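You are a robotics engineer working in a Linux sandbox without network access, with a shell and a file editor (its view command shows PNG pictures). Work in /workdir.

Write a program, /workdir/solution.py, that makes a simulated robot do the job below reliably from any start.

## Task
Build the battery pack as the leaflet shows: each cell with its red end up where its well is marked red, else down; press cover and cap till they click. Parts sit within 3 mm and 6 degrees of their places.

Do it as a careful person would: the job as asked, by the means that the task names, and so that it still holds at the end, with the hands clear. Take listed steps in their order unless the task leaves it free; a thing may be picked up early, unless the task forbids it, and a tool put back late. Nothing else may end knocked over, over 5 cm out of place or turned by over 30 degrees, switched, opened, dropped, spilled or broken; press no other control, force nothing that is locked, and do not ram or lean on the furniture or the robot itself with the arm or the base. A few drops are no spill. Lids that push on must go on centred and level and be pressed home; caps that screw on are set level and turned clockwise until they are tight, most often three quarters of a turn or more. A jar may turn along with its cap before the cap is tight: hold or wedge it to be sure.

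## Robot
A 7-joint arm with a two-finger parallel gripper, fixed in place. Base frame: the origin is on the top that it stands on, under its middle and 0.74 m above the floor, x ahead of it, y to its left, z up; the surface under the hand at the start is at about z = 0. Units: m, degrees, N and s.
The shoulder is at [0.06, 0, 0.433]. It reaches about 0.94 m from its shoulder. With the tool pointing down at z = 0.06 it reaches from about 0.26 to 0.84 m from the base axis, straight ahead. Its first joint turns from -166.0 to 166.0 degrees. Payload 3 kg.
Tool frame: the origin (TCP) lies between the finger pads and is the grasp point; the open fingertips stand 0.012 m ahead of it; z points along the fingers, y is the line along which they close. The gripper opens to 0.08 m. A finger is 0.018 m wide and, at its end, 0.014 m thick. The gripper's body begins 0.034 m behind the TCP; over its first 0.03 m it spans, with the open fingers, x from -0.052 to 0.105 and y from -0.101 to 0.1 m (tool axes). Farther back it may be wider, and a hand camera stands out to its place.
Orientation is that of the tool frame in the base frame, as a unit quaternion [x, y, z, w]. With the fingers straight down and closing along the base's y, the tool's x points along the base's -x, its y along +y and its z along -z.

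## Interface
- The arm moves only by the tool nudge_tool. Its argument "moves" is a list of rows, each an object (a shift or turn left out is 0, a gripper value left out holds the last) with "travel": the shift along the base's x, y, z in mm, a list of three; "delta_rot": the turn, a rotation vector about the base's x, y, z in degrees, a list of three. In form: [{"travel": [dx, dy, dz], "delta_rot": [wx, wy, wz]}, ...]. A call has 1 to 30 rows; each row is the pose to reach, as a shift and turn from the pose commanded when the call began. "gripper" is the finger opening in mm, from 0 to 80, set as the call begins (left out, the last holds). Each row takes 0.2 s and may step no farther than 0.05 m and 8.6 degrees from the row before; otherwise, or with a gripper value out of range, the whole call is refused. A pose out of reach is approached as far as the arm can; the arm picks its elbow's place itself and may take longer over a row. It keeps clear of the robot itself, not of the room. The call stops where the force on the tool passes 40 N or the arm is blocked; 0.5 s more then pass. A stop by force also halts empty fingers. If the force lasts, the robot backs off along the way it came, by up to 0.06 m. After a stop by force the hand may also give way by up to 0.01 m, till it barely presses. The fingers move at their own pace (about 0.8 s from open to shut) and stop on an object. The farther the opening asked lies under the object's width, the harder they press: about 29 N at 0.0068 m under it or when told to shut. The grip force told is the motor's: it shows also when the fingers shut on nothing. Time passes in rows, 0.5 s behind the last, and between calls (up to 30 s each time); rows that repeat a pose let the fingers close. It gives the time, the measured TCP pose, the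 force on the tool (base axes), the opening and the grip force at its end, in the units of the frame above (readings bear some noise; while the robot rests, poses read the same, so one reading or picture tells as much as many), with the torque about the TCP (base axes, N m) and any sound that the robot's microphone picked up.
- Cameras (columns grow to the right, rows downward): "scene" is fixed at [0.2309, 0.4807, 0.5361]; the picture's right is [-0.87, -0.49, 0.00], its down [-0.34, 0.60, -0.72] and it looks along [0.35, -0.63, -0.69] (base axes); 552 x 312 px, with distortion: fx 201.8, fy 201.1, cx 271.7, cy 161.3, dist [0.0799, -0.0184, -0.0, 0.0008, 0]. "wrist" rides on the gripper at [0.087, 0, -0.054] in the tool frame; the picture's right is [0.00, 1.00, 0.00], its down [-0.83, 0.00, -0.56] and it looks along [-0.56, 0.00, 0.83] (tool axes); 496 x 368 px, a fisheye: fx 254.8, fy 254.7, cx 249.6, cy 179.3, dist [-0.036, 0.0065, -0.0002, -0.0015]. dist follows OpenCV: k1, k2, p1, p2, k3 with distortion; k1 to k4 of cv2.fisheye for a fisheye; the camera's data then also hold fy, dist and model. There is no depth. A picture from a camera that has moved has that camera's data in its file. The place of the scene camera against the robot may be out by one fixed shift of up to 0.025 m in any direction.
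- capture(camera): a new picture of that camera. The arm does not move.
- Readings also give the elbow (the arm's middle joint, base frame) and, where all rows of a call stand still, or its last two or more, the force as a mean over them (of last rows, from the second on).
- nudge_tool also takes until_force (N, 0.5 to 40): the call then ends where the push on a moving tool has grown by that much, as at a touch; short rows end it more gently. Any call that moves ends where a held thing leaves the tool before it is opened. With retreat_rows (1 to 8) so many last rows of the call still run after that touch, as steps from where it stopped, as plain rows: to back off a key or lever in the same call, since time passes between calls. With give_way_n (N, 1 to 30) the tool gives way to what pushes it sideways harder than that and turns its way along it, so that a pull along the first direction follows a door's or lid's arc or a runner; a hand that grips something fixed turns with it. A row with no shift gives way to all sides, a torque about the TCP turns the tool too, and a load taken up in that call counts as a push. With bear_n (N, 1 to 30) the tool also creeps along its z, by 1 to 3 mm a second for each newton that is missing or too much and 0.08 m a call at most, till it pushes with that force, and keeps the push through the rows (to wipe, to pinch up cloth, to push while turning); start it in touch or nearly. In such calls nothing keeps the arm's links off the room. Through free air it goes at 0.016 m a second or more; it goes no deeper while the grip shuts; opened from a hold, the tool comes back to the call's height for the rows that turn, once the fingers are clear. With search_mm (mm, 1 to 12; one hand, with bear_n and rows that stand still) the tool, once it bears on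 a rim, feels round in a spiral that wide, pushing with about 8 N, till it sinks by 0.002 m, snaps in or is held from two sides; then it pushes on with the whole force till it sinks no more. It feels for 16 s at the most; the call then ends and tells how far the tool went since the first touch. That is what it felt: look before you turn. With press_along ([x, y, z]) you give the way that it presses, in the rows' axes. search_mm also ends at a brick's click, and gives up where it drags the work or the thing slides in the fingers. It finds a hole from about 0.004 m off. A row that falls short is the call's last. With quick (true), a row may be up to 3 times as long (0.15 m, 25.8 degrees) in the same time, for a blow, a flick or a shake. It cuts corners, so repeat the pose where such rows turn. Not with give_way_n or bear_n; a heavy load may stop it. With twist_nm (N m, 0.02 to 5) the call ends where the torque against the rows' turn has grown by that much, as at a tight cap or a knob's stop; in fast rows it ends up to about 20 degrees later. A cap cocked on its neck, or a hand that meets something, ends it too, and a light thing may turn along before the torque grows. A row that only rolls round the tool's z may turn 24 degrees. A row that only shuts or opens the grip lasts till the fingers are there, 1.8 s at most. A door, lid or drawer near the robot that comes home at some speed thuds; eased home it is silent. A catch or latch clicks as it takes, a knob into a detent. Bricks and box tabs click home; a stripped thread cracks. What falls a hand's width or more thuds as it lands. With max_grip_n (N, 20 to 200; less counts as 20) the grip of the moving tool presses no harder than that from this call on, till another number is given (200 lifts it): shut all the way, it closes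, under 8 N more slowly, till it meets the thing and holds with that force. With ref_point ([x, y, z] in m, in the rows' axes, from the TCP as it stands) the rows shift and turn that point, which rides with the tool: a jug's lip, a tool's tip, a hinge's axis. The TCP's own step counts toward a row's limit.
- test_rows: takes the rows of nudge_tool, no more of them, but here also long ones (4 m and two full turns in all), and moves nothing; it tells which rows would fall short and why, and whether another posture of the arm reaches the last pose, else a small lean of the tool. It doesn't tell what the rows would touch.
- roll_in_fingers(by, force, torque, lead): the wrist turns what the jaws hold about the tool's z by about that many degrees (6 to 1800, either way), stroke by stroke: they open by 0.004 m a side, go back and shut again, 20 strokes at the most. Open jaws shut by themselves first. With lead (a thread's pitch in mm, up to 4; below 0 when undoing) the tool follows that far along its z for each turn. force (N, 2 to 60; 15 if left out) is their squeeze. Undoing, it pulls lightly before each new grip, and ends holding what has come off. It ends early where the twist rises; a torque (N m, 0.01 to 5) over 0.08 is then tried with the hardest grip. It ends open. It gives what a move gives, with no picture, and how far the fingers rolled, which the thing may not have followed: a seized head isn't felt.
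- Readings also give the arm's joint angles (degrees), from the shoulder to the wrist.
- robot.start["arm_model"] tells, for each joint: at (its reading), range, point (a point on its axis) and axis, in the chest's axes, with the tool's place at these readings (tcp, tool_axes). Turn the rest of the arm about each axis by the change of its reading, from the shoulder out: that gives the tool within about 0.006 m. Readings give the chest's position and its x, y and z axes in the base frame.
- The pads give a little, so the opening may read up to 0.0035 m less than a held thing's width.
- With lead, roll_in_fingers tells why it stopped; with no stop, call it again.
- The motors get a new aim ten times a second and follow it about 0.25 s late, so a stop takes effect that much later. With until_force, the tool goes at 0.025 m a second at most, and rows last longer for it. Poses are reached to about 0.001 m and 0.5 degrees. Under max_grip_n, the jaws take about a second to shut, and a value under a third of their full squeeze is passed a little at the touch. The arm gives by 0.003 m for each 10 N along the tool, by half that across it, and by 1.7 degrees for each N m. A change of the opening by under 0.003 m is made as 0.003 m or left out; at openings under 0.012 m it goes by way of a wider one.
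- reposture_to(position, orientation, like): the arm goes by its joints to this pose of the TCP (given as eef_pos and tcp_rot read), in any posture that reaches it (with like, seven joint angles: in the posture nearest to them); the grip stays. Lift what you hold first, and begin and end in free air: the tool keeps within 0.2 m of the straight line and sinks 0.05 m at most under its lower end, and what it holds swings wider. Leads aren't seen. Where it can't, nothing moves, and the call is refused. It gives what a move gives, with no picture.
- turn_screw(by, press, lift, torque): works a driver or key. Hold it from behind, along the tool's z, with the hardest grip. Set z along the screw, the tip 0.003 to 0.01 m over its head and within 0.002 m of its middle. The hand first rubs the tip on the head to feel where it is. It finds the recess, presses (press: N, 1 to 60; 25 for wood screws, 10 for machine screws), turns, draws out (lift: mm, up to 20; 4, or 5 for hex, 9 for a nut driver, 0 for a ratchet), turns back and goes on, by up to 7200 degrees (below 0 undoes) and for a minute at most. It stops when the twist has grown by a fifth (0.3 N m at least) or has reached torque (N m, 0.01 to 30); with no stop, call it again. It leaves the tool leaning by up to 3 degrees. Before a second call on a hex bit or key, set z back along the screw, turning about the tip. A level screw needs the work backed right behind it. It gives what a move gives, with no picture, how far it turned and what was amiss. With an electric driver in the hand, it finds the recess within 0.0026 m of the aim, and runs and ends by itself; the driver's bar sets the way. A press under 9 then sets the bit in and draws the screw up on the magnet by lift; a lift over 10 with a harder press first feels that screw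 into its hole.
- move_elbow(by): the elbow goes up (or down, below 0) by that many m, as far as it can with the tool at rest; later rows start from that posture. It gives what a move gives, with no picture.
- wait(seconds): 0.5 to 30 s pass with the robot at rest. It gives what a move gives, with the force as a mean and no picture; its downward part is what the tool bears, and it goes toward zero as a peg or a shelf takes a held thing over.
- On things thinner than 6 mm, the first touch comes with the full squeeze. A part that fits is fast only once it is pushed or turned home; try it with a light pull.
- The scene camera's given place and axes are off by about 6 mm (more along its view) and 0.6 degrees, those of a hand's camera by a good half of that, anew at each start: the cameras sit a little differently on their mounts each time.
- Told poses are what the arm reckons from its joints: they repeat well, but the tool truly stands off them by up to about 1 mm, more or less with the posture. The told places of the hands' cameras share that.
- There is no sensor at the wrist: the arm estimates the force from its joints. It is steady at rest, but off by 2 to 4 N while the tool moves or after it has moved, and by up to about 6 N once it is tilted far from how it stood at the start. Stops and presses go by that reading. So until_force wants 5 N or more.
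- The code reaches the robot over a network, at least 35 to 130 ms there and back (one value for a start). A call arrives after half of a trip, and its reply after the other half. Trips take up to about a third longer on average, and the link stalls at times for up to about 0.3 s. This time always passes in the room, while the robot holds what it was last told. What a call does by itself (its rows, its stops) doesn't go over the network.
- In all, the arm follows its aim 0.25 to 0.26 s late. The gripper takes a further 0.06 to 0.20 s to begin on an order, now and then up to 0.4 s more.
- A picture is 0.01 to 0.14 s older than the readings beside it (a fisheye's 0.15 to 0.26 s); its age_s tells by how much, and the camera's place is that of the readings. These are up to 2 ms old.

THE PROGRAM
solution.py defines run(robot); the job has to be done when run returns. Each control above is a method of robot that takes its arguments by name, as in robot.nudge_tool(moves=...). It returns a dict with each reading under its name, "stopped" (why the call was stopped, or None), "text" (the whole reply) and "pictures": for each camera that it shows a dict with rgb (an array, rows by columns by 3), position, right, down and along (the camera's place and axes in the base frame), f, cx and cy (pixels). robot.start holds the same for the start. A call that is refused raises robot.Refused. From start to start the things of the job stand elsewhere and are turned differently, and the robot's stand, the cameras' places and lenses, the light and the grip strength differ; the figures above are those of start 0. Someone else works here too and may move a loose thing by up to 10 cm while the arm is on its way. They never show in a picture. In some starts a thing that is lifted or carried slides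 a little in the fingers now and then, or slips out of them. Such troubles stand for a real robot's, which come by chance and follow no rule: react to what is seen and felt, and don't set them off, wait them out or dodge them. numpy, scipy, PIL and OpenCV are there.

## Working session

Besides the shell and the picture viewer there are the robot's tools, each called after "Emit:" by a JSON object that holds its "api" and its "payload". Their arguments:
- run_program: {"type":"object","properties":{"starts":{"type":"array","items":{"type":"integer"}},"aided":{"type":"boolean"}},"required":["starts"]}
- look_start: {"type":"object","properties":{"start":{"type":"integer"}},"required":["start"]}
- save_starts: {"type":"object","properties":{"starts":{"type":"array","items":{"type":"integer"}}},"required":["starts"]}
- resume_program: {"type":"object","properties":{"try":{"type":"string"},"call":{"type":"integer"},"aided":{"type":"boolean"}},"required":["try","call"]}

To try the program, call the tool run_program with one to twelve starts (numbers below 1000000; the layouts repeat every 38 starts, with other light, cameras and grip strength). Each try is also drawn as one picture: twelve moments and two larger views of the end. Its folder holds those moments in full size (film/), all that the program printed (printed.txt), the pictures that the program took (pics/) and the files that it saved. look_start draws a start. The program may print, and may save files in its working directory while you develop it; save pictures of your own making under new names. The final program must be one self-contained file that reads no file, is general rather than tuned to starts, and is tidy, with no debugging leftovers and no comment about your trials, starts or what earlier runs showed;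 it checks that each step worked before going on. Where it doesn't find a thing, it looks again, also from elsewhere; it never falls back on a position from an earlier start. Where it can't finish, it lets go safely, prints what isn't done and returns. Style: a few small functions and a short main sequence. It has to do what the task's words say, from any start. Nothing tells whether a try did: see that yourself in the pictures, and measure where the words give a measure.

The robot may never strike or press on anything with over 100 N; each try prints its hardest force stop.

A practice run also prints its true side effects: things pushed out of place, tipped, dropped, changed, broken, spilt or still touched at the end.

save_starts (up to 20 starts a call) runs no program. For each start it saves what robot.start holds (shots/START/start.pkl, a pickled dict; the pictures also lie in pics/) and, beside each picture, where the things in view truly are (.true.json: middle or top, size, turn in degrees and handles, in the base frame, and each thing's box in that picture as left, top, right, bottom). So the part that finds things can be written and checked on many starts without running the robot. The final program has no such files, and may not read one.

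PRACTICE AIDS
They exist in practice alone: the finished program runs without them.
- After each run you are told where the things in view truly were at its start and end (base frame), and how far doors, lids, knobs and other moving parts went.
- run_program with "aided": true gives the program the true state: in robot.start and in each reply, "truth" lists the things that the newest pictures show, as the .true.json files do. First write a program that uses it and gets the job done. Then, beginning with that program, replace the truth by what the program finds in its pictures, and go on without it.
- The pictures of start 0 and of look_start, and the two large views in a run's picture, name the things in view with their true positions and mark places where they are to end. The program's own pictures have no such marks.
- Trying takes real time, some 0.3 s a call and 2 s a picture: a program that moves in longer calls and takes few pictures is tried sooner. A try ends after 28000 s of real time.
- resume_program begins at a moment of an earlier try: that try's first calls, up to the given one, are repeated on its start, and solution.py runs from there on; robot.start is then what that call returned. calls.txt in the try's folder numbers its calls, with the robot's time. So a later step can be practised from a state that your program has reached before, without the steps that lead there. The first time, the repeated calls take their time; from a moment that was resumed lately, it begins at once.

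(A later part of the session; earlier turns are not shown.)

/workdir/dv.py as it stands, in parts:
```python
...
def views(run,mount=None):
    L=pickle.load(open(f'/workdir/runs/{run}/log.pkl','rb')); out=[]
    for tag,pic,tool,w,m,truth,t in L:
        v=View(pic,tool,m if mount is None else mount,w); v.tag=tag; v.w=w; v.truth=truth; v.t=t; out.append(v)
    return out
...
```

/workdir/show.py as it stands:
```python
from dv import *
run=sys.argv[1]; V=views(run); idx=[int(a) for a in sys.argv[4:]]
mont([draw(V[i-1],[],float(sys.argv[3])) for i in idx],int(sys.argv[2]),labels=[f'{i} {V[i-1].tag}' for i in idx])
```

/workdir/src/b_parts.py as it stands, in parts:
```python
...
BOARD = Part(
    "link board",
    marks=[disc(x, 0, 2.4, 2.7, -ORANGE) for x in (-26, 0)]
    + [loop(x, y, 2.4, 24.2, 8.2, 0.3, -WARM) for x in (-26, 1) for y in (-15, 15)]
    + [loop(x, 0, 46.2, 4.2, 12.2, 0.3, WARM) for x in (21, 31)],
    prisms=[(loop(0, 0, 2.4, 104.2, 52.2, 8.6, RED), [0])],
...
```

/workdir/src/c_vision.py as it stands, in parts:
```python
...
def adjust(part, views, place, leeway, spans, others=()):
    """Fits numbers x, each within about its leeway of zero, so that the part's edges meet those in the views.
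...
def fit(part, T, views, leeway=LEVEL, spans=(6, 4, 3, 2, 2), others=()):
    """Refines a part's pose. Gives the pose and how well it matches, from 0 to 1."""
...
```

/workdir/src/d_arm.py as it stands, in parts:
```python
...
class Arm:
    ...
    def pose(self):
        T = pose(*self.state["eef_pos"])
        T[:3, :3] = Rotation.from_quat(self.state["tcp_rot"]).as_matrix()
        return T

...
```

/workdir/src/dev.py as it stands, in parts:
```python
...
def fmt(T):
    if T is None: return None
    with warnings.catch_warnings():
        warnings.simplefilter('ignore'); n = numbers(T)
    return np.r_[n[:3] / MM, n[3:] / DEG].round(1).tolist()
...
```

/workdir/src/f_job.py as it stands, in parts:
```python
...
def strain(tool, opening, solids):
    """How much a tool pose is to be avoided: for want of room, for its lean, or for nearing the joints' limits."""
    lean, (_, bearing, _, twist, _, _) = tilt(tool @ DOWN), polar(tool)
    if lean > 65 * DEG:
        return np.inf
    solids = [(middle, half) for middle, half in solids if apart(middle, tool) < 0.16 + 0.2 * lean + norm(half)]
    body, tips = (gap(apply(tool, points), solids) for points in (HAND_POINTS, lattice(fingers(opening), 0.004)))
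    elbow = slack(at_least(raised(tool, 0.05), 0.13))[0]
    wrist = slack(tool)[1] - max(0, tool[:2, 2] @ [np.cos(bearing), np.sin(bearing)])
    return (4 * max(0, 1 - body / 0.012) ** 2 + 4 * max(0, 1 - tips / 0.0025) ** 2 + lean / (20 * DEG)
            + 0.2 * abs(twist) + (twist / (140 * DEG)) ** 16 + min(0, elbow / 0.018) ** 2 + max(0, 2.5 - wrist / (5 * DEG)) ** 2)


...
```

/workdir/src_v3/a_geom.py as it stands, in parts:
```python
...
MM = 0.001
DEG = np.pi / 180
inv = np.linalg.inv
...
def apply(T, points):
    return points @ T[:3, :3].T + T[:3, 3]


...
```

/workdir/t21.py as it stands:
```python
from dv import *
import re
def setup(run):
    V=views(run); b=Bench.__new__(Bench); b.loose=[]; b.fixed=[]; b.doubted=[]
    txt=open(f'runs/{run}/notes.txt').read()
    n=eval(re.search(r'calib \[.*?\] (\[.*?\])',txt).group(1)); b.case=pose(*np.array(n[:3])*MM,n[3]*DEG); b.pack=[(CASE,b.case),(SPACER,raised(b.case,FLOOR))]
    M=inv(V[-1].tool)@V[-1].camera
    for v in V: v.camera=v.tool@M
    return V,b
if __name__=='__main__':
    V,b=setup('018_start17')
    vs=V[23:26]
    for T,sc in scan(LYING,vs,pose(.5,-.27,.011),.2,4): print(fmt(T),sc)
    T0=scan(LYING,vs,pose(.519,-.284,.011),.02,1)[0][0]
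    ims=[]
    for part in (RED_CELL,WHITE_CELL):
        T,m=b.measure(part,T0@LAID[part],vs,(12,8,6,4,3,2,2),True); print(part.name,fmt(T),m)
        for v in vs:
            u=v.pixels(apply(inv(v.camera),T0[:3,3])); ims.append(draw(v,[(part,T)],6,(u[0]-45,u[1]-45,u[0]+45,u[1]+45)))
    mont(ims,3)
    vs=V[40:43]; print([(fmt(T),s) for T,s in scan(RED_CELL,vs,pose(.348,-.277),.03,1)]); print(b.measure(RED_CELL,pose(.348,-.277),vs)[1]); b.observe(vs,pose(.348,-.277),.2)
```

Emit:
{"api": "run_program", "payload": {"starts": [6,8,32,7,3,20,12,13], "aided": true}}

```text
start 6: the program ran to its end; ended at 1061 s after 646 calls; force stops 0; side effects: none; picture: runs/031_start6/film.png
truly, at the start (base frame, m): cell spacer middle [0.294, 0.301, 0.026], turned 33.0 degrees; battery cell middle [0.216, 0.044, 0.022], turned -179.0 degrees; battery cell middle [0.226, 0.187, 0.027], turned -177.0 degrees; battery cell middle [0.425, 0.29, 0.022], turned -149.0 degrees; battery cell middle [0.283, 0.135, 0.027], turned -177.0 degrees; battery cell middle [0.538, 0.039, 0.027], turned -165.0 degrees; battery cell middle [0.65, 0.152, 0.022], turned 62.0 degrees; battery cell middle [0.523, 0.091, 0.027], turned -165.0 degrees; battery cell middle [0.704, 0.142, 0.022], turned -172.0 degrees; link board middle [0.428, 0.362, 0.023], turned -18.0 degrees; battery cover middle [0.616, 0.325, 0.036], turned 31.0 degrees; terminal cap middle [0.177, 0.328, 0.008], turned -19.0 degrees; cell stand middle [0.556, 0.072, 0.009], turned 15.0 degrees; battery case middle [0.463, 0.2, 0.021], turned 0.0 degrees
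truly, at the end (base frame, m): battery cover middle [0.461, 0.199, 0.068], turned 0.0 degrees; terminal cap middle [0.487, 0.199, 0.1], turned 0.0 degrees; battery case middle [0.463, 0.199, 0.021], turned 0.0 degrees; cell stand middle [0.556, 0.072, 0.009], turned 15.0 degrees; cell stand middle [0.254, 0.161, 0.009], turned 3.0 degrees; battery pack leaflet middle [0.499, 0.523, 0.133], turned 2.0 degrees; upper drill shell middle [0.853, 0.221, 0.015], turned 0.0 degrees
Trying again, as it was dropped.
Trying again, as it was dropped.
Trying again, as it was dropped.
solution.py:928: UserWarning: Gimbal lock detected. Setting third angle to zero since it is not possible to uniquely determine all angles.
  lean, (_, bearing, _, twist, _, _) = tilt(tool @ DOWN), polar(tool)
solution.py:928: UserWarning: Gimbal lock detected. Setting third angle to zero since it is not possible to uniquely determine all angles.
  lean, (_, bearing, _, twist, _, _) = tilt(tool @ DOWN), polar(tool)
solution.py:928: UserWarning: Gimbal lock detected. Setting third angle to zero since it is not possible to uniquely determine all angles.
  lean, (_, bearing, _, twist, _, _) = tilt(tool @ DOWN), polar(tool)
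Trying again, as stopped in row 3: the force on the tool changed by as much as was asked.
Trying again, as stopped in row 3: the force on the tool changed by as much as was asked.
Trying again, as stopped in row 3: the force on the tool changed by as much as was asked.
Trying again, as the white-up cell slipped from the fingers.
solution.py:928: UserWarning: Gimbal lock detected. Setting third angle to zero since it is not possible to uniquely determine all angles.
  lean, (_, bearing, _, twist, _, _) = tilt(tool @ DOWN), polar(tool)
solution.py:928: UserWarning: Gimbal lock detected. Setting third angle to zero since it is not possible to uniquely determine all angles.
  lean, (_, bearing, _, twist, _, _) = tilt(tool @ DOWN), polar(tool)
Trying again, as stopped in row 3: the force on the tool changed by as much as was asked.
Trying again, as the white-up cell slipped from the fingers.
solution.py:928: UserWarning: Gimbal lock detected. Setting third angle to zero since it is not possible to uniquely determine all angles.
  lean, (_, bearing, _, twist, _, _) = tilt(tool @ DOWN), polar(tool)
solution.py:928: UserWarning: Gimbal lock detected. Setting third angle to zero since it is not possible to uniquely determine all angles.
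  lean, (_, bearing, _, twist, _, _) = tilt(tool @ DOWN), polar(tool)
The battery pack is built.

start 8: the program ran to its end; ended at 1425 s after 614 calls; force stops 0; side effects: none; picture: runs/031_start8/film.png
truly, at the start (base frame, m): cell spacer middle [-0.004, 0.506, 0.026], turned -142.0 degrees; battery cell middle [0.074, 0.311, 0.022], turned -135.0 degrees; battery cell middle [0.189, 0.329, 0.027], turned -146.0 degrees; battery cell middle [0.062, 0.401, 0.022], turned 58.0 degrees; battery cell middle [0.264, 0.315, 0.027], turned -146.0 degrees; battery cell middle [0.33, 0.545, 0.027], turned -125.0 degrees; battery cell middle [0.487, 0.573, 0.022], turned -62.0 degrees; battery cell middle [0.286, 0.576, 0.027], turned -125.0 degrees; battery cell middle [0.195, 0.658, 0.022], turned 30.0 degrees; link board middle [0.124, 0.61, 0.023], turned -7.0 degrees; battery cover middle [0.277, 0.746, 0.036], turned 130.0 degrees; terminal cap middle [-0.139, 0.295, 0.008], turned -8.0 degrees; battery case middle [0.186, 0.468, 0.021], turned 45.0 degrees; cell stand middle [0.226, 0.322, 0.009], turned 34.0 degrees; battery pack leaflet middle [0.032, 0.77, 0.133], turned 45.0 degrees
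truly, at the end (base frame, m): cell spacer middle [0.184, 0.465, 0.04], turned 45.0 degrees; battery cell middle [0.184, 0.447, 0.035], turned -121.0 degrees; battery cell middle [0.203, 0.502, 0.035], turned -7.0 degrees; battery cell middle [0.147, 0.448, 0.035], turned 102.0 degrees; battery cell middle [0.203, 0.465, 0.035], turned -117.0 degrees; battery cell middle [0.166, 0.466, 0.035], turned -109.0 degrees; battery cell middle [0.22, 0.485, 0.035], turned 12.0 degrees; battery cell middle [0.166, 0.429, 0.035], turned -134.0 degrees; battery cell middle [0.184, 0.484, 0.035], turned 45.0 degrees; link board middle [0.243, 0.368, 0.016], turned 32.0 degrees; battery cover middle [0.277, 0.746, 0.036], turned 130.0 degrees; terminal cap middle [-0.139, 0.295, 0.008], turned -8.0 degrees; battery case middle [0.186, 0.468, 0.021], turned 45.0 degrees; cell stand middle [0.323, 0.582, 0.009], turned 55.0 degrees; battery pack leaflet middle [0.032, 0.77, 0.133], turned 45.0 degrees; cell stand middle [0.226, 0.321, 0.009], turned 34.0 degrees
Trying again, as the spacer is not where it was seen.
Trying again, as it was dropped.
Trying again, as it was dropped.
solution.py:928: UserWarning: Gimbal lock detected. Setting third angle to zero since it is not possible to uniquely determine all angles.
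  lean, (_, bearing, _, twist, _, _) = tilt(tool @ DOWN), polar(tool)
Trying again, as it was dropped.
solution.py:928: UserWarning: Gimbal lock detected. Setting third angle to zero since it is not possible to uniquely determine all angles.
  lean, (_, bearing, _, twist, _, _) = tilt(tool @ DOWN), polar(tool)
Trying again, as the link board is not in its place.
Trying again, as no link board was found.
Trying again, as no link board was found.
Trying again, as no link board was found.
Trying again, as no link board was found.
Trying again, as no link board was found.
Trying again, as no link board was found.
Trying again, as no link board was found.
Stopped, as no link board was found. Still to be put in: cover, link board, cap.

start 32: the program ran to its end; ended at 1590 s after 917 calls; force stops 0; side effects: none; picture: runs/031_start32/film.png
truly, at the start (base frame, m): cell spacer middle [0.321, 0.089, 0.026], turned 36.0 degrees; battery cell middle [0.229, 0.078, 0.022], turned -34.0 degrees; battery cell middle [0.081, 0.27, 0.027], turned -167.0 degrees; battery cell middle [0.304, 0.356, 0.022], turned -78.0 degrees; battery cell middle [0.146, 0.23, 0.027], turned -167.0 degrees; battery cell middle [0.452, 0.16, 0.027], turned 172.0 degrees; battery cell middle [0.419, -0.025, 0.022], turned 145.0 degrees; battery cell middle [0.46, 0.213, 0.027], turned 172.0 degrees; battery cell middle [0.594, 0.196, 0.022], turned -50.0 degrees; link board middle [0.126, 0.367, 0.023], turned -13.0 degrees; battery cover middle [0.529, 0.387, 0.036], turned 13.0 degrees; terminal cap middle [-0.019, 0.409, 0.008], turned 39.0 degrees; battery case middle [0.313, 0.25, 0.021], turned 0.0 degrees; battery pack leaflet middle [0.236, 0.552, 0.133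], turned -1.0 degrees; cell stand middle [0.483, 0.182, 0.009], turned -8.0 degrees; cell stand middle [0.113, 0.25, 0.009], turned 13.0 degrees
truly, at the end (base frame, m): cell spacer middle [0.311, 0.249, 0.04], turned -180.0 degrees; battery cell middle [0.297, 0.235, 0.035], turned -147.0 degrees; battery cell middle [0.381, 0.071, 0.022], turned 150.0 degrees; battery cell middle [0.272, 0.262, 0.036], turned -77.0 degrees; battery cell middle [0.298, 0.262, 0.036], turned -136.0 degrees; battery cell middle [0.324, 0.236, 0.035], turned -157.0 degrees; battery cell middle [0.324, 0.262, 0.036], turned -154.0 degrees; battery cell middle [0.272, 0.235, 0.035], turned 171.0 degrees; battery cell middle [0.35, 0.236, 0.036], turned -155.0 degrees; link board middle [0.126, 0.367, 0.023], turned -13.0 degrees; battery cover middle [0.529, 0.387, 0.036], turned 13.0 degrees; terminal cap middle [-0.019, 0.409, 0.008], turned 39.0 degrees; cell stand middle [0.483, 0.182, 0.009], turned -8.0 degrees; battery case middle [0.313, 0.249, 0.021], turned 0.0 degrees; cell stand middle [0.113, 0.25, 0.009], turned 13.0 degrees; upper drill shell middle [0.703, 0.271, 0.015], turned 0.0 degrees
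.
  lean, (_, bearing, _, twist, _, _) = tilt(tool @ DOWN), polar(tool)
Trying again, as it was dropped.
solution.py:928: UserWarning: Gimbal lock detected. Setting third angle to zero since it is not possible to uniquely determine all angles.
  lean, (_, bearing, _, twist, _, _) = tilt(tool @ DOWN), polar(tool)
solution.py:928: UserWarning: Gimbal lock detected. Setting third angle to zero since it is not possible to uniquely determine all angles.
  lean, (_, bearing, _, twist, _, _) = tilt(tool @ DOWN), polar(tool)
Trying again, as it was dropped.
Trying again, as stopped in row 3: the force on the tool changed by as much as was asked.
Trying again, as stopped in row 3: the force on the tool changed by as much as was asked.
Trying again, as stopped in row 3: the force on the tool changed by as much as was asked.
Trying again, as stopped in row 3: the force on the tool changed by as much as was asked.
Trying again, as stopped in row 3: the force on the tool changed by as much as was asked.
Trying again, as stopped in row 3: the force on the tool changed by as much as was asked.
Trying again, as the white-up cell slipped from the fingers.
solution.py:928: UserWarning: Gimbal lock detected. Setting third angle to zero since it is not possible to uniquely determine all angles.
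  lean, (_, bearing, _, twist, _, _) = tilt(tool @ DOWN), polar(tool)
Trying again, as the white-up cell slipped from the fingers.
solution.py:928: UserWarning: Gimbal lock detected. Setting third angle to zero since it is not possible to uniquely determine all angles.
  lean, (_, bearing, _, twist, _, _) = tilt(tool @ DOWN), polar(tool)
Trying again, as stopped in row 3: the force on the tool changed by as much as was asked.
Trying again, as stopped in row 3: the force on the tool changed by as much as was asked.
Trying again, as stopped in row 3: the force on the tool changed by as much as was asked.
Trying again, as stopped in row 3: the force on the tool changed by as much as was asked.
Trying again, as stopped in row 3: the force on the tool changed by as much as was asked.
Trying again, as stopped in row 3: the force on the tool changed by as much as was asked.
Trying again, as stopped in row 3: the force on the tool changed by as much as was asked.
Trying again, as stopped in row 3: the force on the tool changed by as much as was asked.
Stopped, as stopped in row 3: the force on the tool changed by as much as was asked. Still to be put in: cover, link board, white-up cell, cap.

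start 7: the program ran to its end; ended at 627 s after 459 calls; force stops 0; side effects: none; picture: runs/031_start7/film.png
truly, at the start (base frame, m): cell spacer middle [0.579, 0.261, 0.026], turned 136.0 degrees; battery cell middle [0.356, 0.199, 0.022], turned -13.0 degrees; battery cell middle [0.3, 0.095, 0.027], turned 39.0 degrees; battery cell middle [0.487, -0.02, 0.022], turned 37.0 degrees; battery cell middle [0.224, 0.103, 0.027], turned 39.0 degrees; battery cell middle [0.172, -0.089, 0.027], turned 15.0 degrees; battery cell middle [0.097, -0.225, 0.022], turned 36.0 degrees; battery cell middle [0.186, -0.142, 0.027], turned 15.0 degrees; battery cell middle [0.172, -0.246, 0.022], turned 30.0 degrees; link board middle [0.391, -0.124, 0.023], turned 61.0 degrees; battery cover middle [0.244, -0.273, 0.036], turned 51.0 degrees; terminal cap middle [0.611, 0.053, 0.008], turned -120.0 degrees; cell stand middle [0.262, 0.099, 0.009], turned -141.0 degrees; battery case middle [0.309, -0.044, 0.021], turned -135.0 degrees
truly, at the end (base frame, m): battery cover middle [0.311, -0.043, 0.068], turned -135.0 degrees; terminal cap middle [0.292, -0.061, 0.1], turned -135.0 degrees; battery case middle [0.309, -0.045, 0.021], turned -135.0 degrees; cell stand middle [0.153, -0.122, 0.009], turned -165.0 degrees; cell stand middle [0.262, 0.099, 0.009], turned -141.0 degrees; battery pack leaflet middle [0.54, -0.271, 0.133], turned -135.0 degrees; upper drill shell middle [0.048, -0.335, 0.015], turned -135.0 degrees
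Trying again, as the cover did not go in.
The battery pack is built.

start 3: the program ran to its end; ended at 554 s after 383 calls; force stops 0; side effects: none; picture: runs/031_start3/film.png
truly, at the start (base frame, m): cell spacer middle [0.23, -0.162, 0.026], turned 92.0 degrees; battery cell middle [0.13, -0.245, 0.022], turned -112.0 degrees; battery cell middle [0.072, -0.255, 0.027], turned 88.0 degrees; battery cell middle [0.263, -0.322, 0.022], turned 14.0 degrees; battery cell middle [0.016, -0.307, 0.027], turned 88.0 degrees; battery cell middle [0.147, -0.526, 0.027], turned 117.0 degrees; battery cell middle [0.024, -0.465, 0.022], turned -59.0 degrees; battery cell middle [0.195, -0.502, 0.027], turned 117.0 degrees; battery cell middle [0.055, -0.521, 0.022], turned 159.0 degrees; link board middle [0.328, -0.447, 0.023], turned -106.0 degrees; battery cover middle [0.384, -0.587, 0.036], turned -39.0 degrees; terminal cap middle [0.354, -0.06, 0.008], turned 37.0 degrees; cell stand middle [0.183, -0.538, 0.009], turned -63.0 degrees; cell stand middle [0.044, -0.281, 0.009], turned -92.0 degrees; battery case middle [0.2, -0.363, 0.021], turned -90.0 degrees
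truly, at the end (base frame, m): battery cover middle [0.199, -0.361, 0.068], turned -90.0 degrees; terminal cap middle [0.199, -0.387, 0.1], turned 90.0 degrees; battery case middle [0.199, -0.363, 0.021], turned -90.0 degrees; cell stand middle [0.183, -0.538, 0.009], turned -63.0 degrees; cell stand middle [0.044, -0.281, 0.009], turned -92.0 degrees; battery pack leaflet middle [0.512, -0.286, 0.133], turned -91.0 degrees; upper drill shell middle [0.221, -0.753, 0.015], turned -90.0 degrees
Trying again, as it was dropped.
solution.py:928: UserWarning: Gimbal lock detected. Setting third angle to zero since it is not possible to uniquely determine all angles.
  lean, (_, bearing, _, twist, _, _) = tilt(tool @ DOWN), polar(tool)
solution.py:928: UserWarning: Gimbal lock detected. Setting third angle to zero since it is not possible to uniquely determine all angles.
  lean, (_, bearing, _, twist, _, _) = tilt(tool @ DOWN), polar(tool)
The battery pack is built.

start 20: the program ran to its end; ended at 484 s after 358 calls; force stops 0; side effects: none; picture: runs/031_start20/film.png
truly, at the start (base frame, m): cell spacer middle [0.379, 0.116, 0.026], turned -42.0 degrees; battery cell middle [0.322, 0.014, 0.022], turned -139.0 degrees; battery cell middle [0.223, 0.255, 0.027], turned -180.0 degrees; battery cell middle [0.304, 0.361, 0.022], turned -179.0 degrees; battery cell middle [0.277, 0.201, 0.027], turned -180.0 degrees; battery cell middle [0.543, 0.208, 0.027], turned -173.0 degrees; battery cell middle [0.602, 0.094, 0.022], turned 27.0 degrees; battery cell middle [0.535, 0.262, 0.027], turned -173.0 degrees; battery cell middle [0.675, 0.325, 0.022], turned -116.0 degrees; link board middle [0.225, 0.39, 0.023], turned 119.0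 degrees; battery cover middle [0.465, 0.378, 0.036], turned -175.0 degrees; terminal cap middle [0.077, 0.249, 0.008], turned -95.0 degrees; cell stand middle [0.566, 0.238, 0.009], turned 7.0 degrees; battery case middle [0.413, 0.25, 0.021], turned 0.0 degrees; cell stand middle [0.25, 0.228, 0.009], turned 0.0 degrees; battery pack leaflet middle [0.487, 0.575, 0.133], turned 2.0 degrees
truly, at the end (base frame, m): battery cover middle [0.411, 0.249, 0.068], turned 0.0 degrees; terminal cap middle [0.437, 0.249, 0.1], turned -180.0 degrees; battery case middle [0.413, 0.249, 0.021], turned 0.0 degrees; cell stand middle [0.565, 0.238, 0.009], turned 8.0 degrees; cell stand middle [0.25, 0.228, 0.009], turned 0.0 degrees; battery pack leaflet middle [0.487, 0.575, 0.133], turned 2.0 degrees; upper drill shell middle [0.803, 0.27, 0.015], turned 0.0 degrees
Trying again, as it was dropped.
Trying again, as it was dropped.
Trying again, as it was dropped.
The battery pack is built.

start 12: the program ran to its end; ended at 467 s after 353 calls; force stops 0; side effects: none; picture: runs/031_start12/film.png
truly, at the start (base frame, m): cell spacer middle [0.333, 0.324, 0.026], turned -11.0 degrees; battery cell middle [0.276, 0.081, 0.027], turned 152.0 degrees; battery cell middle [0.302, 0.128, 0.027], turned 152.0 degrees; battery cell middle [0.271, 0.236, 0.022], turned -96.0 degrees; battery cell middle [0.324, 0.055, 0.027], turned 152.0 degrees; battery cell middle [0.599, 0.058, 0.027], turned -174.0 degrees; battery cell middle [0.731, 0.213, 0.022], turned 87.0 degrees; battery cell middle [0.594, 0.112, 0.027], turned -174.0 degrees; battery cell middle [0.664, 0.222, 0.022], turned 127.0 degrees; link board middle [0.529, 0.344,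 0.023], turned 119.0 degrees; battery cover middle [0.495, 0.064, 0.036], turned -75.0 degrees; terminal cap middle [0.178, 0.336, 0.008], turned -81.0 degrees; cell stand middle [0.623, 0.087, 0.009], turned 6.0 degrees; cell stand middle [0.313, 0.092, 0.009], turned -28.0 degrees; battery case middle [0.463, 0.2, 0.021], turned 0.0 degrees
truly, at the end (base frame, m): battery cover middle [0.461, 0.199, 0.068], turned 0.0 degrees; terminal cap middle [0.487, 0.199, 0.1], turned 180.0 degrees; battery case middle [0.463, 0.199, 0.021], turned 0.0 degrees; cell stand middle [0.623, 0.087, 0.009], turned 6.0 degrees; cell stand middle [0.313, 0.092, 0.009], turned -28.0 degrees; battery pack leaflet middle [0.46, 0.524, 0.133], turned 0.0 degrees; upper drill shell middle [0.853, 0.22, 0.015], turned 0.0 degrees
Trying again, as it was dropped.
Trying again, as it was dropped.
Trying again, as the link board slipped from the fingers.
The battery pack is built.

start 13: the program ran to its end; ended at 591 s after 403 calls; force stops 0; side effects: none; picture: runs/031_start13/film.png
truly, at the start (base frame, m): cell spacer middle [0.279, 0.079, 0.026], turned 163.0 degrees; battery cell middle [0.127, -0.209, 0.022], turned 87.0 degrees; battery cell middle [0.223, -0.03, 0.027], turned 131.0 degrees; battery cell middle [0.582, -0.183, 0.022], turned 40.0 degrees; battery cell middle [0.218, -0.106, 0.027], turned 131.0 degrees; battery cell middle [0.332, -0.352, 0.027], turned 150.0 degrees; battery cell middle [0.429, -0.466, 0.022], turned -151.0 degrees; battery cell middle [0.359, -0.305, 0.027], turned 150.0 degrees; battery cell middle [0.575, -0.119, 0.022], turned 93.0 degrees; link board middle [0.467, -0.065, 0.023], turned -153.0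 degrees; battery cover middle [0.5, -0.276, 0.036], turned 139.0 degrees; terminal cap middle [0.18, -0.171, 0.008], turned -97.0 degrees; battery pack leaflet middle [0.569, 0.094, 0.133], turned -44.0 degrees; battery case middle [0.362, -0.15, 0.021], turned -45.0 degrees; cell stand middle [0.22, -0.068, 0.009], turned -49.0 degrees
truly, at the end (base frame, m): battery cover middle [0.361, -0.15, 0.068], turned -45.0 degrees; terminal cap middle [0.379, -0.168, 0.1], turned -46.0 degrees; battery case middle [0.362, -0.151, 0.021], turned -45.0 degrees; cell stand middle [0.368, -0.341, 0.009], turned -30.0 degrees; cell stand middle [0.22, -0.068, 0.009], turned -49.0 degrees; battery pack leaflet middle [0.569, 0.094, 0.133], turned -44.0 degrees; upper drill shell middle [0.653, -0.412, 0.015], turned -45.0 degrees
Trying again, as it was dropped.
Trying again, as it was dropped.
Trying again, as it was dropped.
solution.py:928: UserWarning: Gimbal lock detected. Setting third angle to zero since it is not possible to uniquely determine all angles.
  lean, (_, bearing, _, twist, _, _) = tilt(tool @ DOWN), polar(tool)
solution.py:928: UserWarning: Gimbal lock detected. Setting third angle to zero since it is not possible to uniquely determine all angles.
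  lean, (_, bearing, _, twist, _, _) = tilt(tool @ DOWN), polar(tool)
The battery pack is built.
```

```bash
cd /workdir && sed -i 's/lean, (_, bearing, _, twist, _, _) = tilt(tool @ DOWN), polar(tool)/lean = tilt(tool @ DOWN)/; s/^    elbow = slack(at_least(raised(tool, 0.05), 0.13))\[0\]/    bearing, twist = polar(tool)[[1, 3]]\n&/' src/f_job.py; grep -B7 -m2 "SETBACK stopped" runs/031_start32/notes.txt | cut -c1-170; echo; grep -B7 -m1 "SETBACK stopped" runs/031_start6/notes.txt | cut -c1-170; echo; grep -B14 -A8 -m1 "SETBACK the link" runs/031_start8/notes.txt | cut -c1-170
```

```text
[88]   seen white-up cell [80.8, 269.9, 5.0, -0.0, 0.0, -0.0] 0.83
[89]   near [80.8, 270.0, 5.0, 90.0, 0.0, 0.0] 0.79
[89]    mv t=580 {'gripper': 0.0} err [ 0.3 -0.   0.6]   F [-1.8, -0.2, -3.2] w 21.30 34.60
[90]   gripped [0.4, -0.1, -0.5, -0.0, 0.0, -0.1] 0.74
[91]   in hand [ 0.3 -0.1  0.   0.1] 0.85 0.92 
[91]   track spacer [0.6, -2.1, 14.3, 0.2] 0.64
[91]    mv t=587 {'until_force': 10} err [1.  1.1 5.2] TOUCH  F [-0.9, 0.0, -0.6] w 21.30 34.00
[91] SETBACK stopped in row 3: the force on the tool changed by as much as was asked [324.6, 235.8, 101.3, -89.9, -14.9, 179.9]
--
[97]   seen white-up cell [380.8, 71.7, -0.0, 0.0, 0.0, 0.0] 0.67
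[98]   near [380.8, 71.7, -0.0, 60.0, 0.0, 0.0] 0.88
[98]    mv t=640 {'gripper': 0.0} err [ 0.4  0.6 -0.1]   F [-0.4, 0.9, -0.8] w 21.30 33.40
[99]   gripped [-0.5, -0.1, 0.1, -0.0, -0.1, 0.1] 0.81
[100]   in hand [ 7.5 -5.9 -4.6 -0.2] 0.70 0.52 
[100]   track spacer [0.9, -2.1, 14.3, 0.1] 0.57
[100]    mv t=646 {'until_force': 10} err [1.1 1.3 5.2] TOUCH  F [-1.6, 0.0, -0.4] w 21.30 34.20
[100] SETBACK stopped in row 3: the force on the tool changed by as much as was asked [325.0, 236.7, 100.6, -90.0, 0.2, 179.9]

[69]   seen white-up cell [282.6, 135.5, 5.0, 0.0, 0.0, -0.0] 0.67
[70]   near [282.5, 135.4, 5.0, 90.0, 0.0, 0.0] 0.80
[70]    mv t=437 {'gripper': 0.0} err [-0.5  0.1 -0.2]   F [-0.2, 1.3, 3.4] w 21.20 40.60
[71]   gripped [0.3, -0.1, 0.2, -0.0, 0.2, -0.0] 0.58
[72]   in hand [ 0.3 -0.2 -0.5 -0.1] 0.76 0.75 
[72]   track spacer [0.9, -1.8, 14.3, 0.1] 0.75
[72]    mv t=443 {'until_force': 10} err [0.8 0.5 5.4] TOUCH  F [1.3, 1.2, 3.2] w 21.20 40.70
[72] SETBACK stopped in row 3: the force on the tool changed by as much as was asked [422.5, 185.3, 100.7, -120.0, -0.1, -179.9]

[83]   track spacer [-0.6, -1.9, 14.3, 0.4] 0.63
[83] == link board [0.0, 0.0, 43.0]
[83]   plan link board [124.1, 609.3, 0.0, -7.2, 0.0, 0.0] grasp [26.0, 0.0, 42.0, 90.0, 0.0, 0.0] cost 0.15 0.06 unreached 0 0 twists [ 44. -17.]
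[84]   seen link board [124.1, 609.3, 0.0, -7.2, 0.0, 0.0] 0.89
[85]   near [124.4, 609.7, 0.0, -7.6, 0.0, 0.0] 0.82
[85]    mv t=502 {'gripper': 0.0} err [ 0.1 -0.4 -0. ]   F [0.2, 0.3, -0.4] w 21.30 27.40
[86]   gripped [0.2, -0.0, 0.0, 0.0, 0.3, -0.1] 0.87
[87]   in hand [-2.4 11.  -2.3 -0.6] 0.03 0.37 SLID
[87]   track spacer [-0.6, -1.8, 14.3, 0.4] 0.76
[87]   peck [0. 0. 0.] [ 0.1 -0.1  3.4] 0.06 True
[88]   in hand [ 0.1 -2.1  0.7  0.1] 0.27 0.46 SLID
[88]    mv t=510 {'until_force': 6} err [0.7 0.4 3.6] TOUCH  F [-0.3, 0.5, 1.5] w 21.30 27.00
[88]   lowered [0.6, -0.8, 2.6, 0.1, 0.2, -0.7]
[89]   seated [1.4, 3.4, -7.3, 2.4, 3.6, 2.1] 0.30
[89] SETBACK the link board is not in its place [203.6, 481.4, 160.8, -44.6, -2.6, 179.7]
[92]   seen cell stand [323.0, 581.7, -0.0, 55.0, 0.0, 0.0] 0.85
[92]   seen cell stand [227.0, 320.8, 0.0, 33.9, 0.0, 0.0] 0.57
[92]    cand link board [341.7, 565.0, -5.1, 53.8, 24.8, -1.7] 0.54 0.93
[92] == link board [0.0, 0.0, 43.0]
[96]   seen cell stand [323.2, 581.4, -0.0, 55.0, 0.0, 0.0] 0.75
[96]   seen cell stand [226.1, 320.6, -0.0, 34.1, 0.0, 0.0] 0.72
[96]   seen cover [276.9, 745.1, 0.0, 129.7, 0.0, 0.0] 0.72
[96]   seen cap [-139.7, 293.5, 0.0, 171.9, 0.0, 0.0] 0.93
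```

```bash
cd /workdir && python show.py 031_start8 3 1 86 87 88 89 90 91
```

```text
(no output)
```

View /workdir/v/m.png

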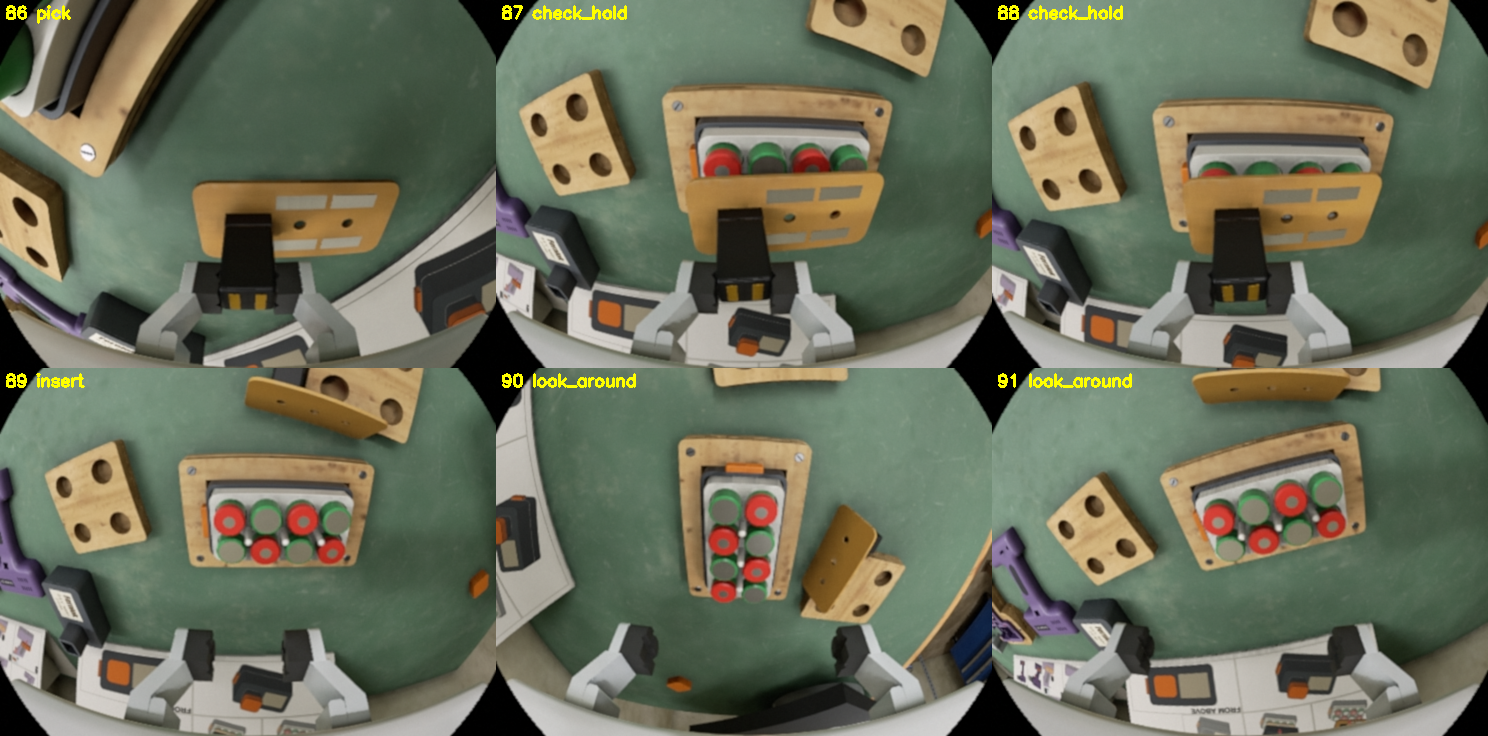

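```bash
cd /workdir && cat > t34.py <<'EOF'
from t22 import *
V=views('031_start8')
def tr(v,name): return [t for t in v.truth if name in t['name']] if v.truth else None
for i in (86,87,88): 
    v=V[i-1]; t=tr(v,'board')[0]; print(i, (apply(inv(v.tool),np.array(t['middle']))/MM).round(1), {k:t[k] for k in t if k not in('name','box','handles')}, fmt(v.tool))
T,m=fit(BOARD,pose(.1244,.6097,0,-7.6*DEG),[V[85]]); H=inv(V[85].tool)@T; print(fmt(H),m)
for i in (87,88):
  v=V[i-1]; mount=inv(v.tool)@v.camera; res=[]
  for z0 in (0,.004,.008):
    for p0 in (-.1,0,.1):
      def slid(x): return pose(x[0],x[3],x[1]+z0,x[4],x[2]+p0,x[5])@H
      x,m=adjust(BOARD,[v],lambda x,_:inv(mount)@slid(x),[.01,.01,.2,5e-4,.05,.05],(16,12,8,6,4,3,2,2))
      print(i,z0,p0,fmt(slid(x)@inv(H)),round(m,2))
EOF
python t34.py
```

```text
Traceback (most recent call last):
  File "/workdir/t34.py", line 5, in <module>
    v=V[i-1]; t=tr(v,'board')[0]; print(i, (apply(inv(v.tool),np.array(t['middle']))/MM).round(1), {k:t[k] for k in t if k not in('name','box','handles')}, fmt(v.tool))
                                                                       ~^^^^^^^^^^
KeyError: 'middle'
```

```bash
cd /workdir; ls; wc -l src/*.py; cat build.py; cat ed.py; cat n.sh
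```

```text
M1.pkl
brief.py
build.py
dv.py
e1.py
e2.py
e3.py
e4.py
e5.py
ed.py
explore_lib.py
m2.py
meas.pkl
meas.py
meas2.py
meas3.py
mont.py
moved.py
n.sh
o1.txt
o2.txt
p1.py
p2.py
p3.py
p4.py
pics
runs
shots
show.py
solution.py
src
src_v1
src_v2
src_v3
start0
summ.py
t1.py
t10.py
t11.py
t12.py
t13.py
t14.py
t15.py
t16.py
t17.py
t18.py
t19.py
t2.py
t20.py
t21.py
t22.py
t23.py
t24.py
t25.py
t26.py
t27.py
t28.py
t29.py
t3.py
t30.py
t31.py
t32.py
t33.py
t34.py
t4.py
t5.py
t6.py
t7.py
t8.py
t9.py
v
vis0.py
   94 src/a_geom.py
  162 src/b_parts.py
  186 src/c_vision.py
  186 src/d_arm.py
   39 src/dev.py
  286 src/e_bench.py
  260 src/f_job.py
  149 src/geom.py
  119 src/proto.py
   23 src/x_dbg.py
   19 src/x_drop.py
   39 src/x_fit.py
    9 src/x_survey.py
   19 src/x_t.py
 1590 total
import sys,re
names=['a_geom','b_parts','c_vision','d_arm','e_bench']+[a for a in sys.argv[1:] if a!='final']
s=''.join(open(f'/workdir/src/{n}.py').read().rstrip('\n').lstrip('\n')+'\n\n\n' for n in names).rstrip('\n')+'\n'
if 'final' in sys.argv: s=''.join(l for l in s.splitlines(True) if not l.rstrip().endswith('#D'))
else: s+=open('/workdir/src/dev.py').read()
open('/workdir/solution.py','w').write(s); compile(s,'solution.py','exec'); print(len(s.splitlines()),'lines')
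def sub(f,a,b):
    f='/workdir/src/'+f+'.py'; s=open(f).read(); assert s.count(a)==1,(f,s.count(a),a); open(f,'w').write(s.replace(a,b))
def between(f,a,b,new):
    f='/workdir/src/'+f+'.py'; s=open(f).read(); i=s.index(a); j=s.index(b,i) if b else len(s); open(f,'w').write(s[:i]+new+s[j:])
#!/bin/bash
# n.sh run from to [pattern] [width]
P=${4:-"  seen|track|in hand|lowered|seated|peck|unwound|cand|gripper.: 0.0"}
awk -v a=$2 -v b=$3 '{n=substr($1,2,length($1)-2)+0} n>=a && n<=b' runs/$1/notes.txt | grep -v -E "$P" | sed "s/{.out of reach, approached as far as the arm can.: //; s/(1 is at the shoulder)//" | cut -c1-${5:-200}
```

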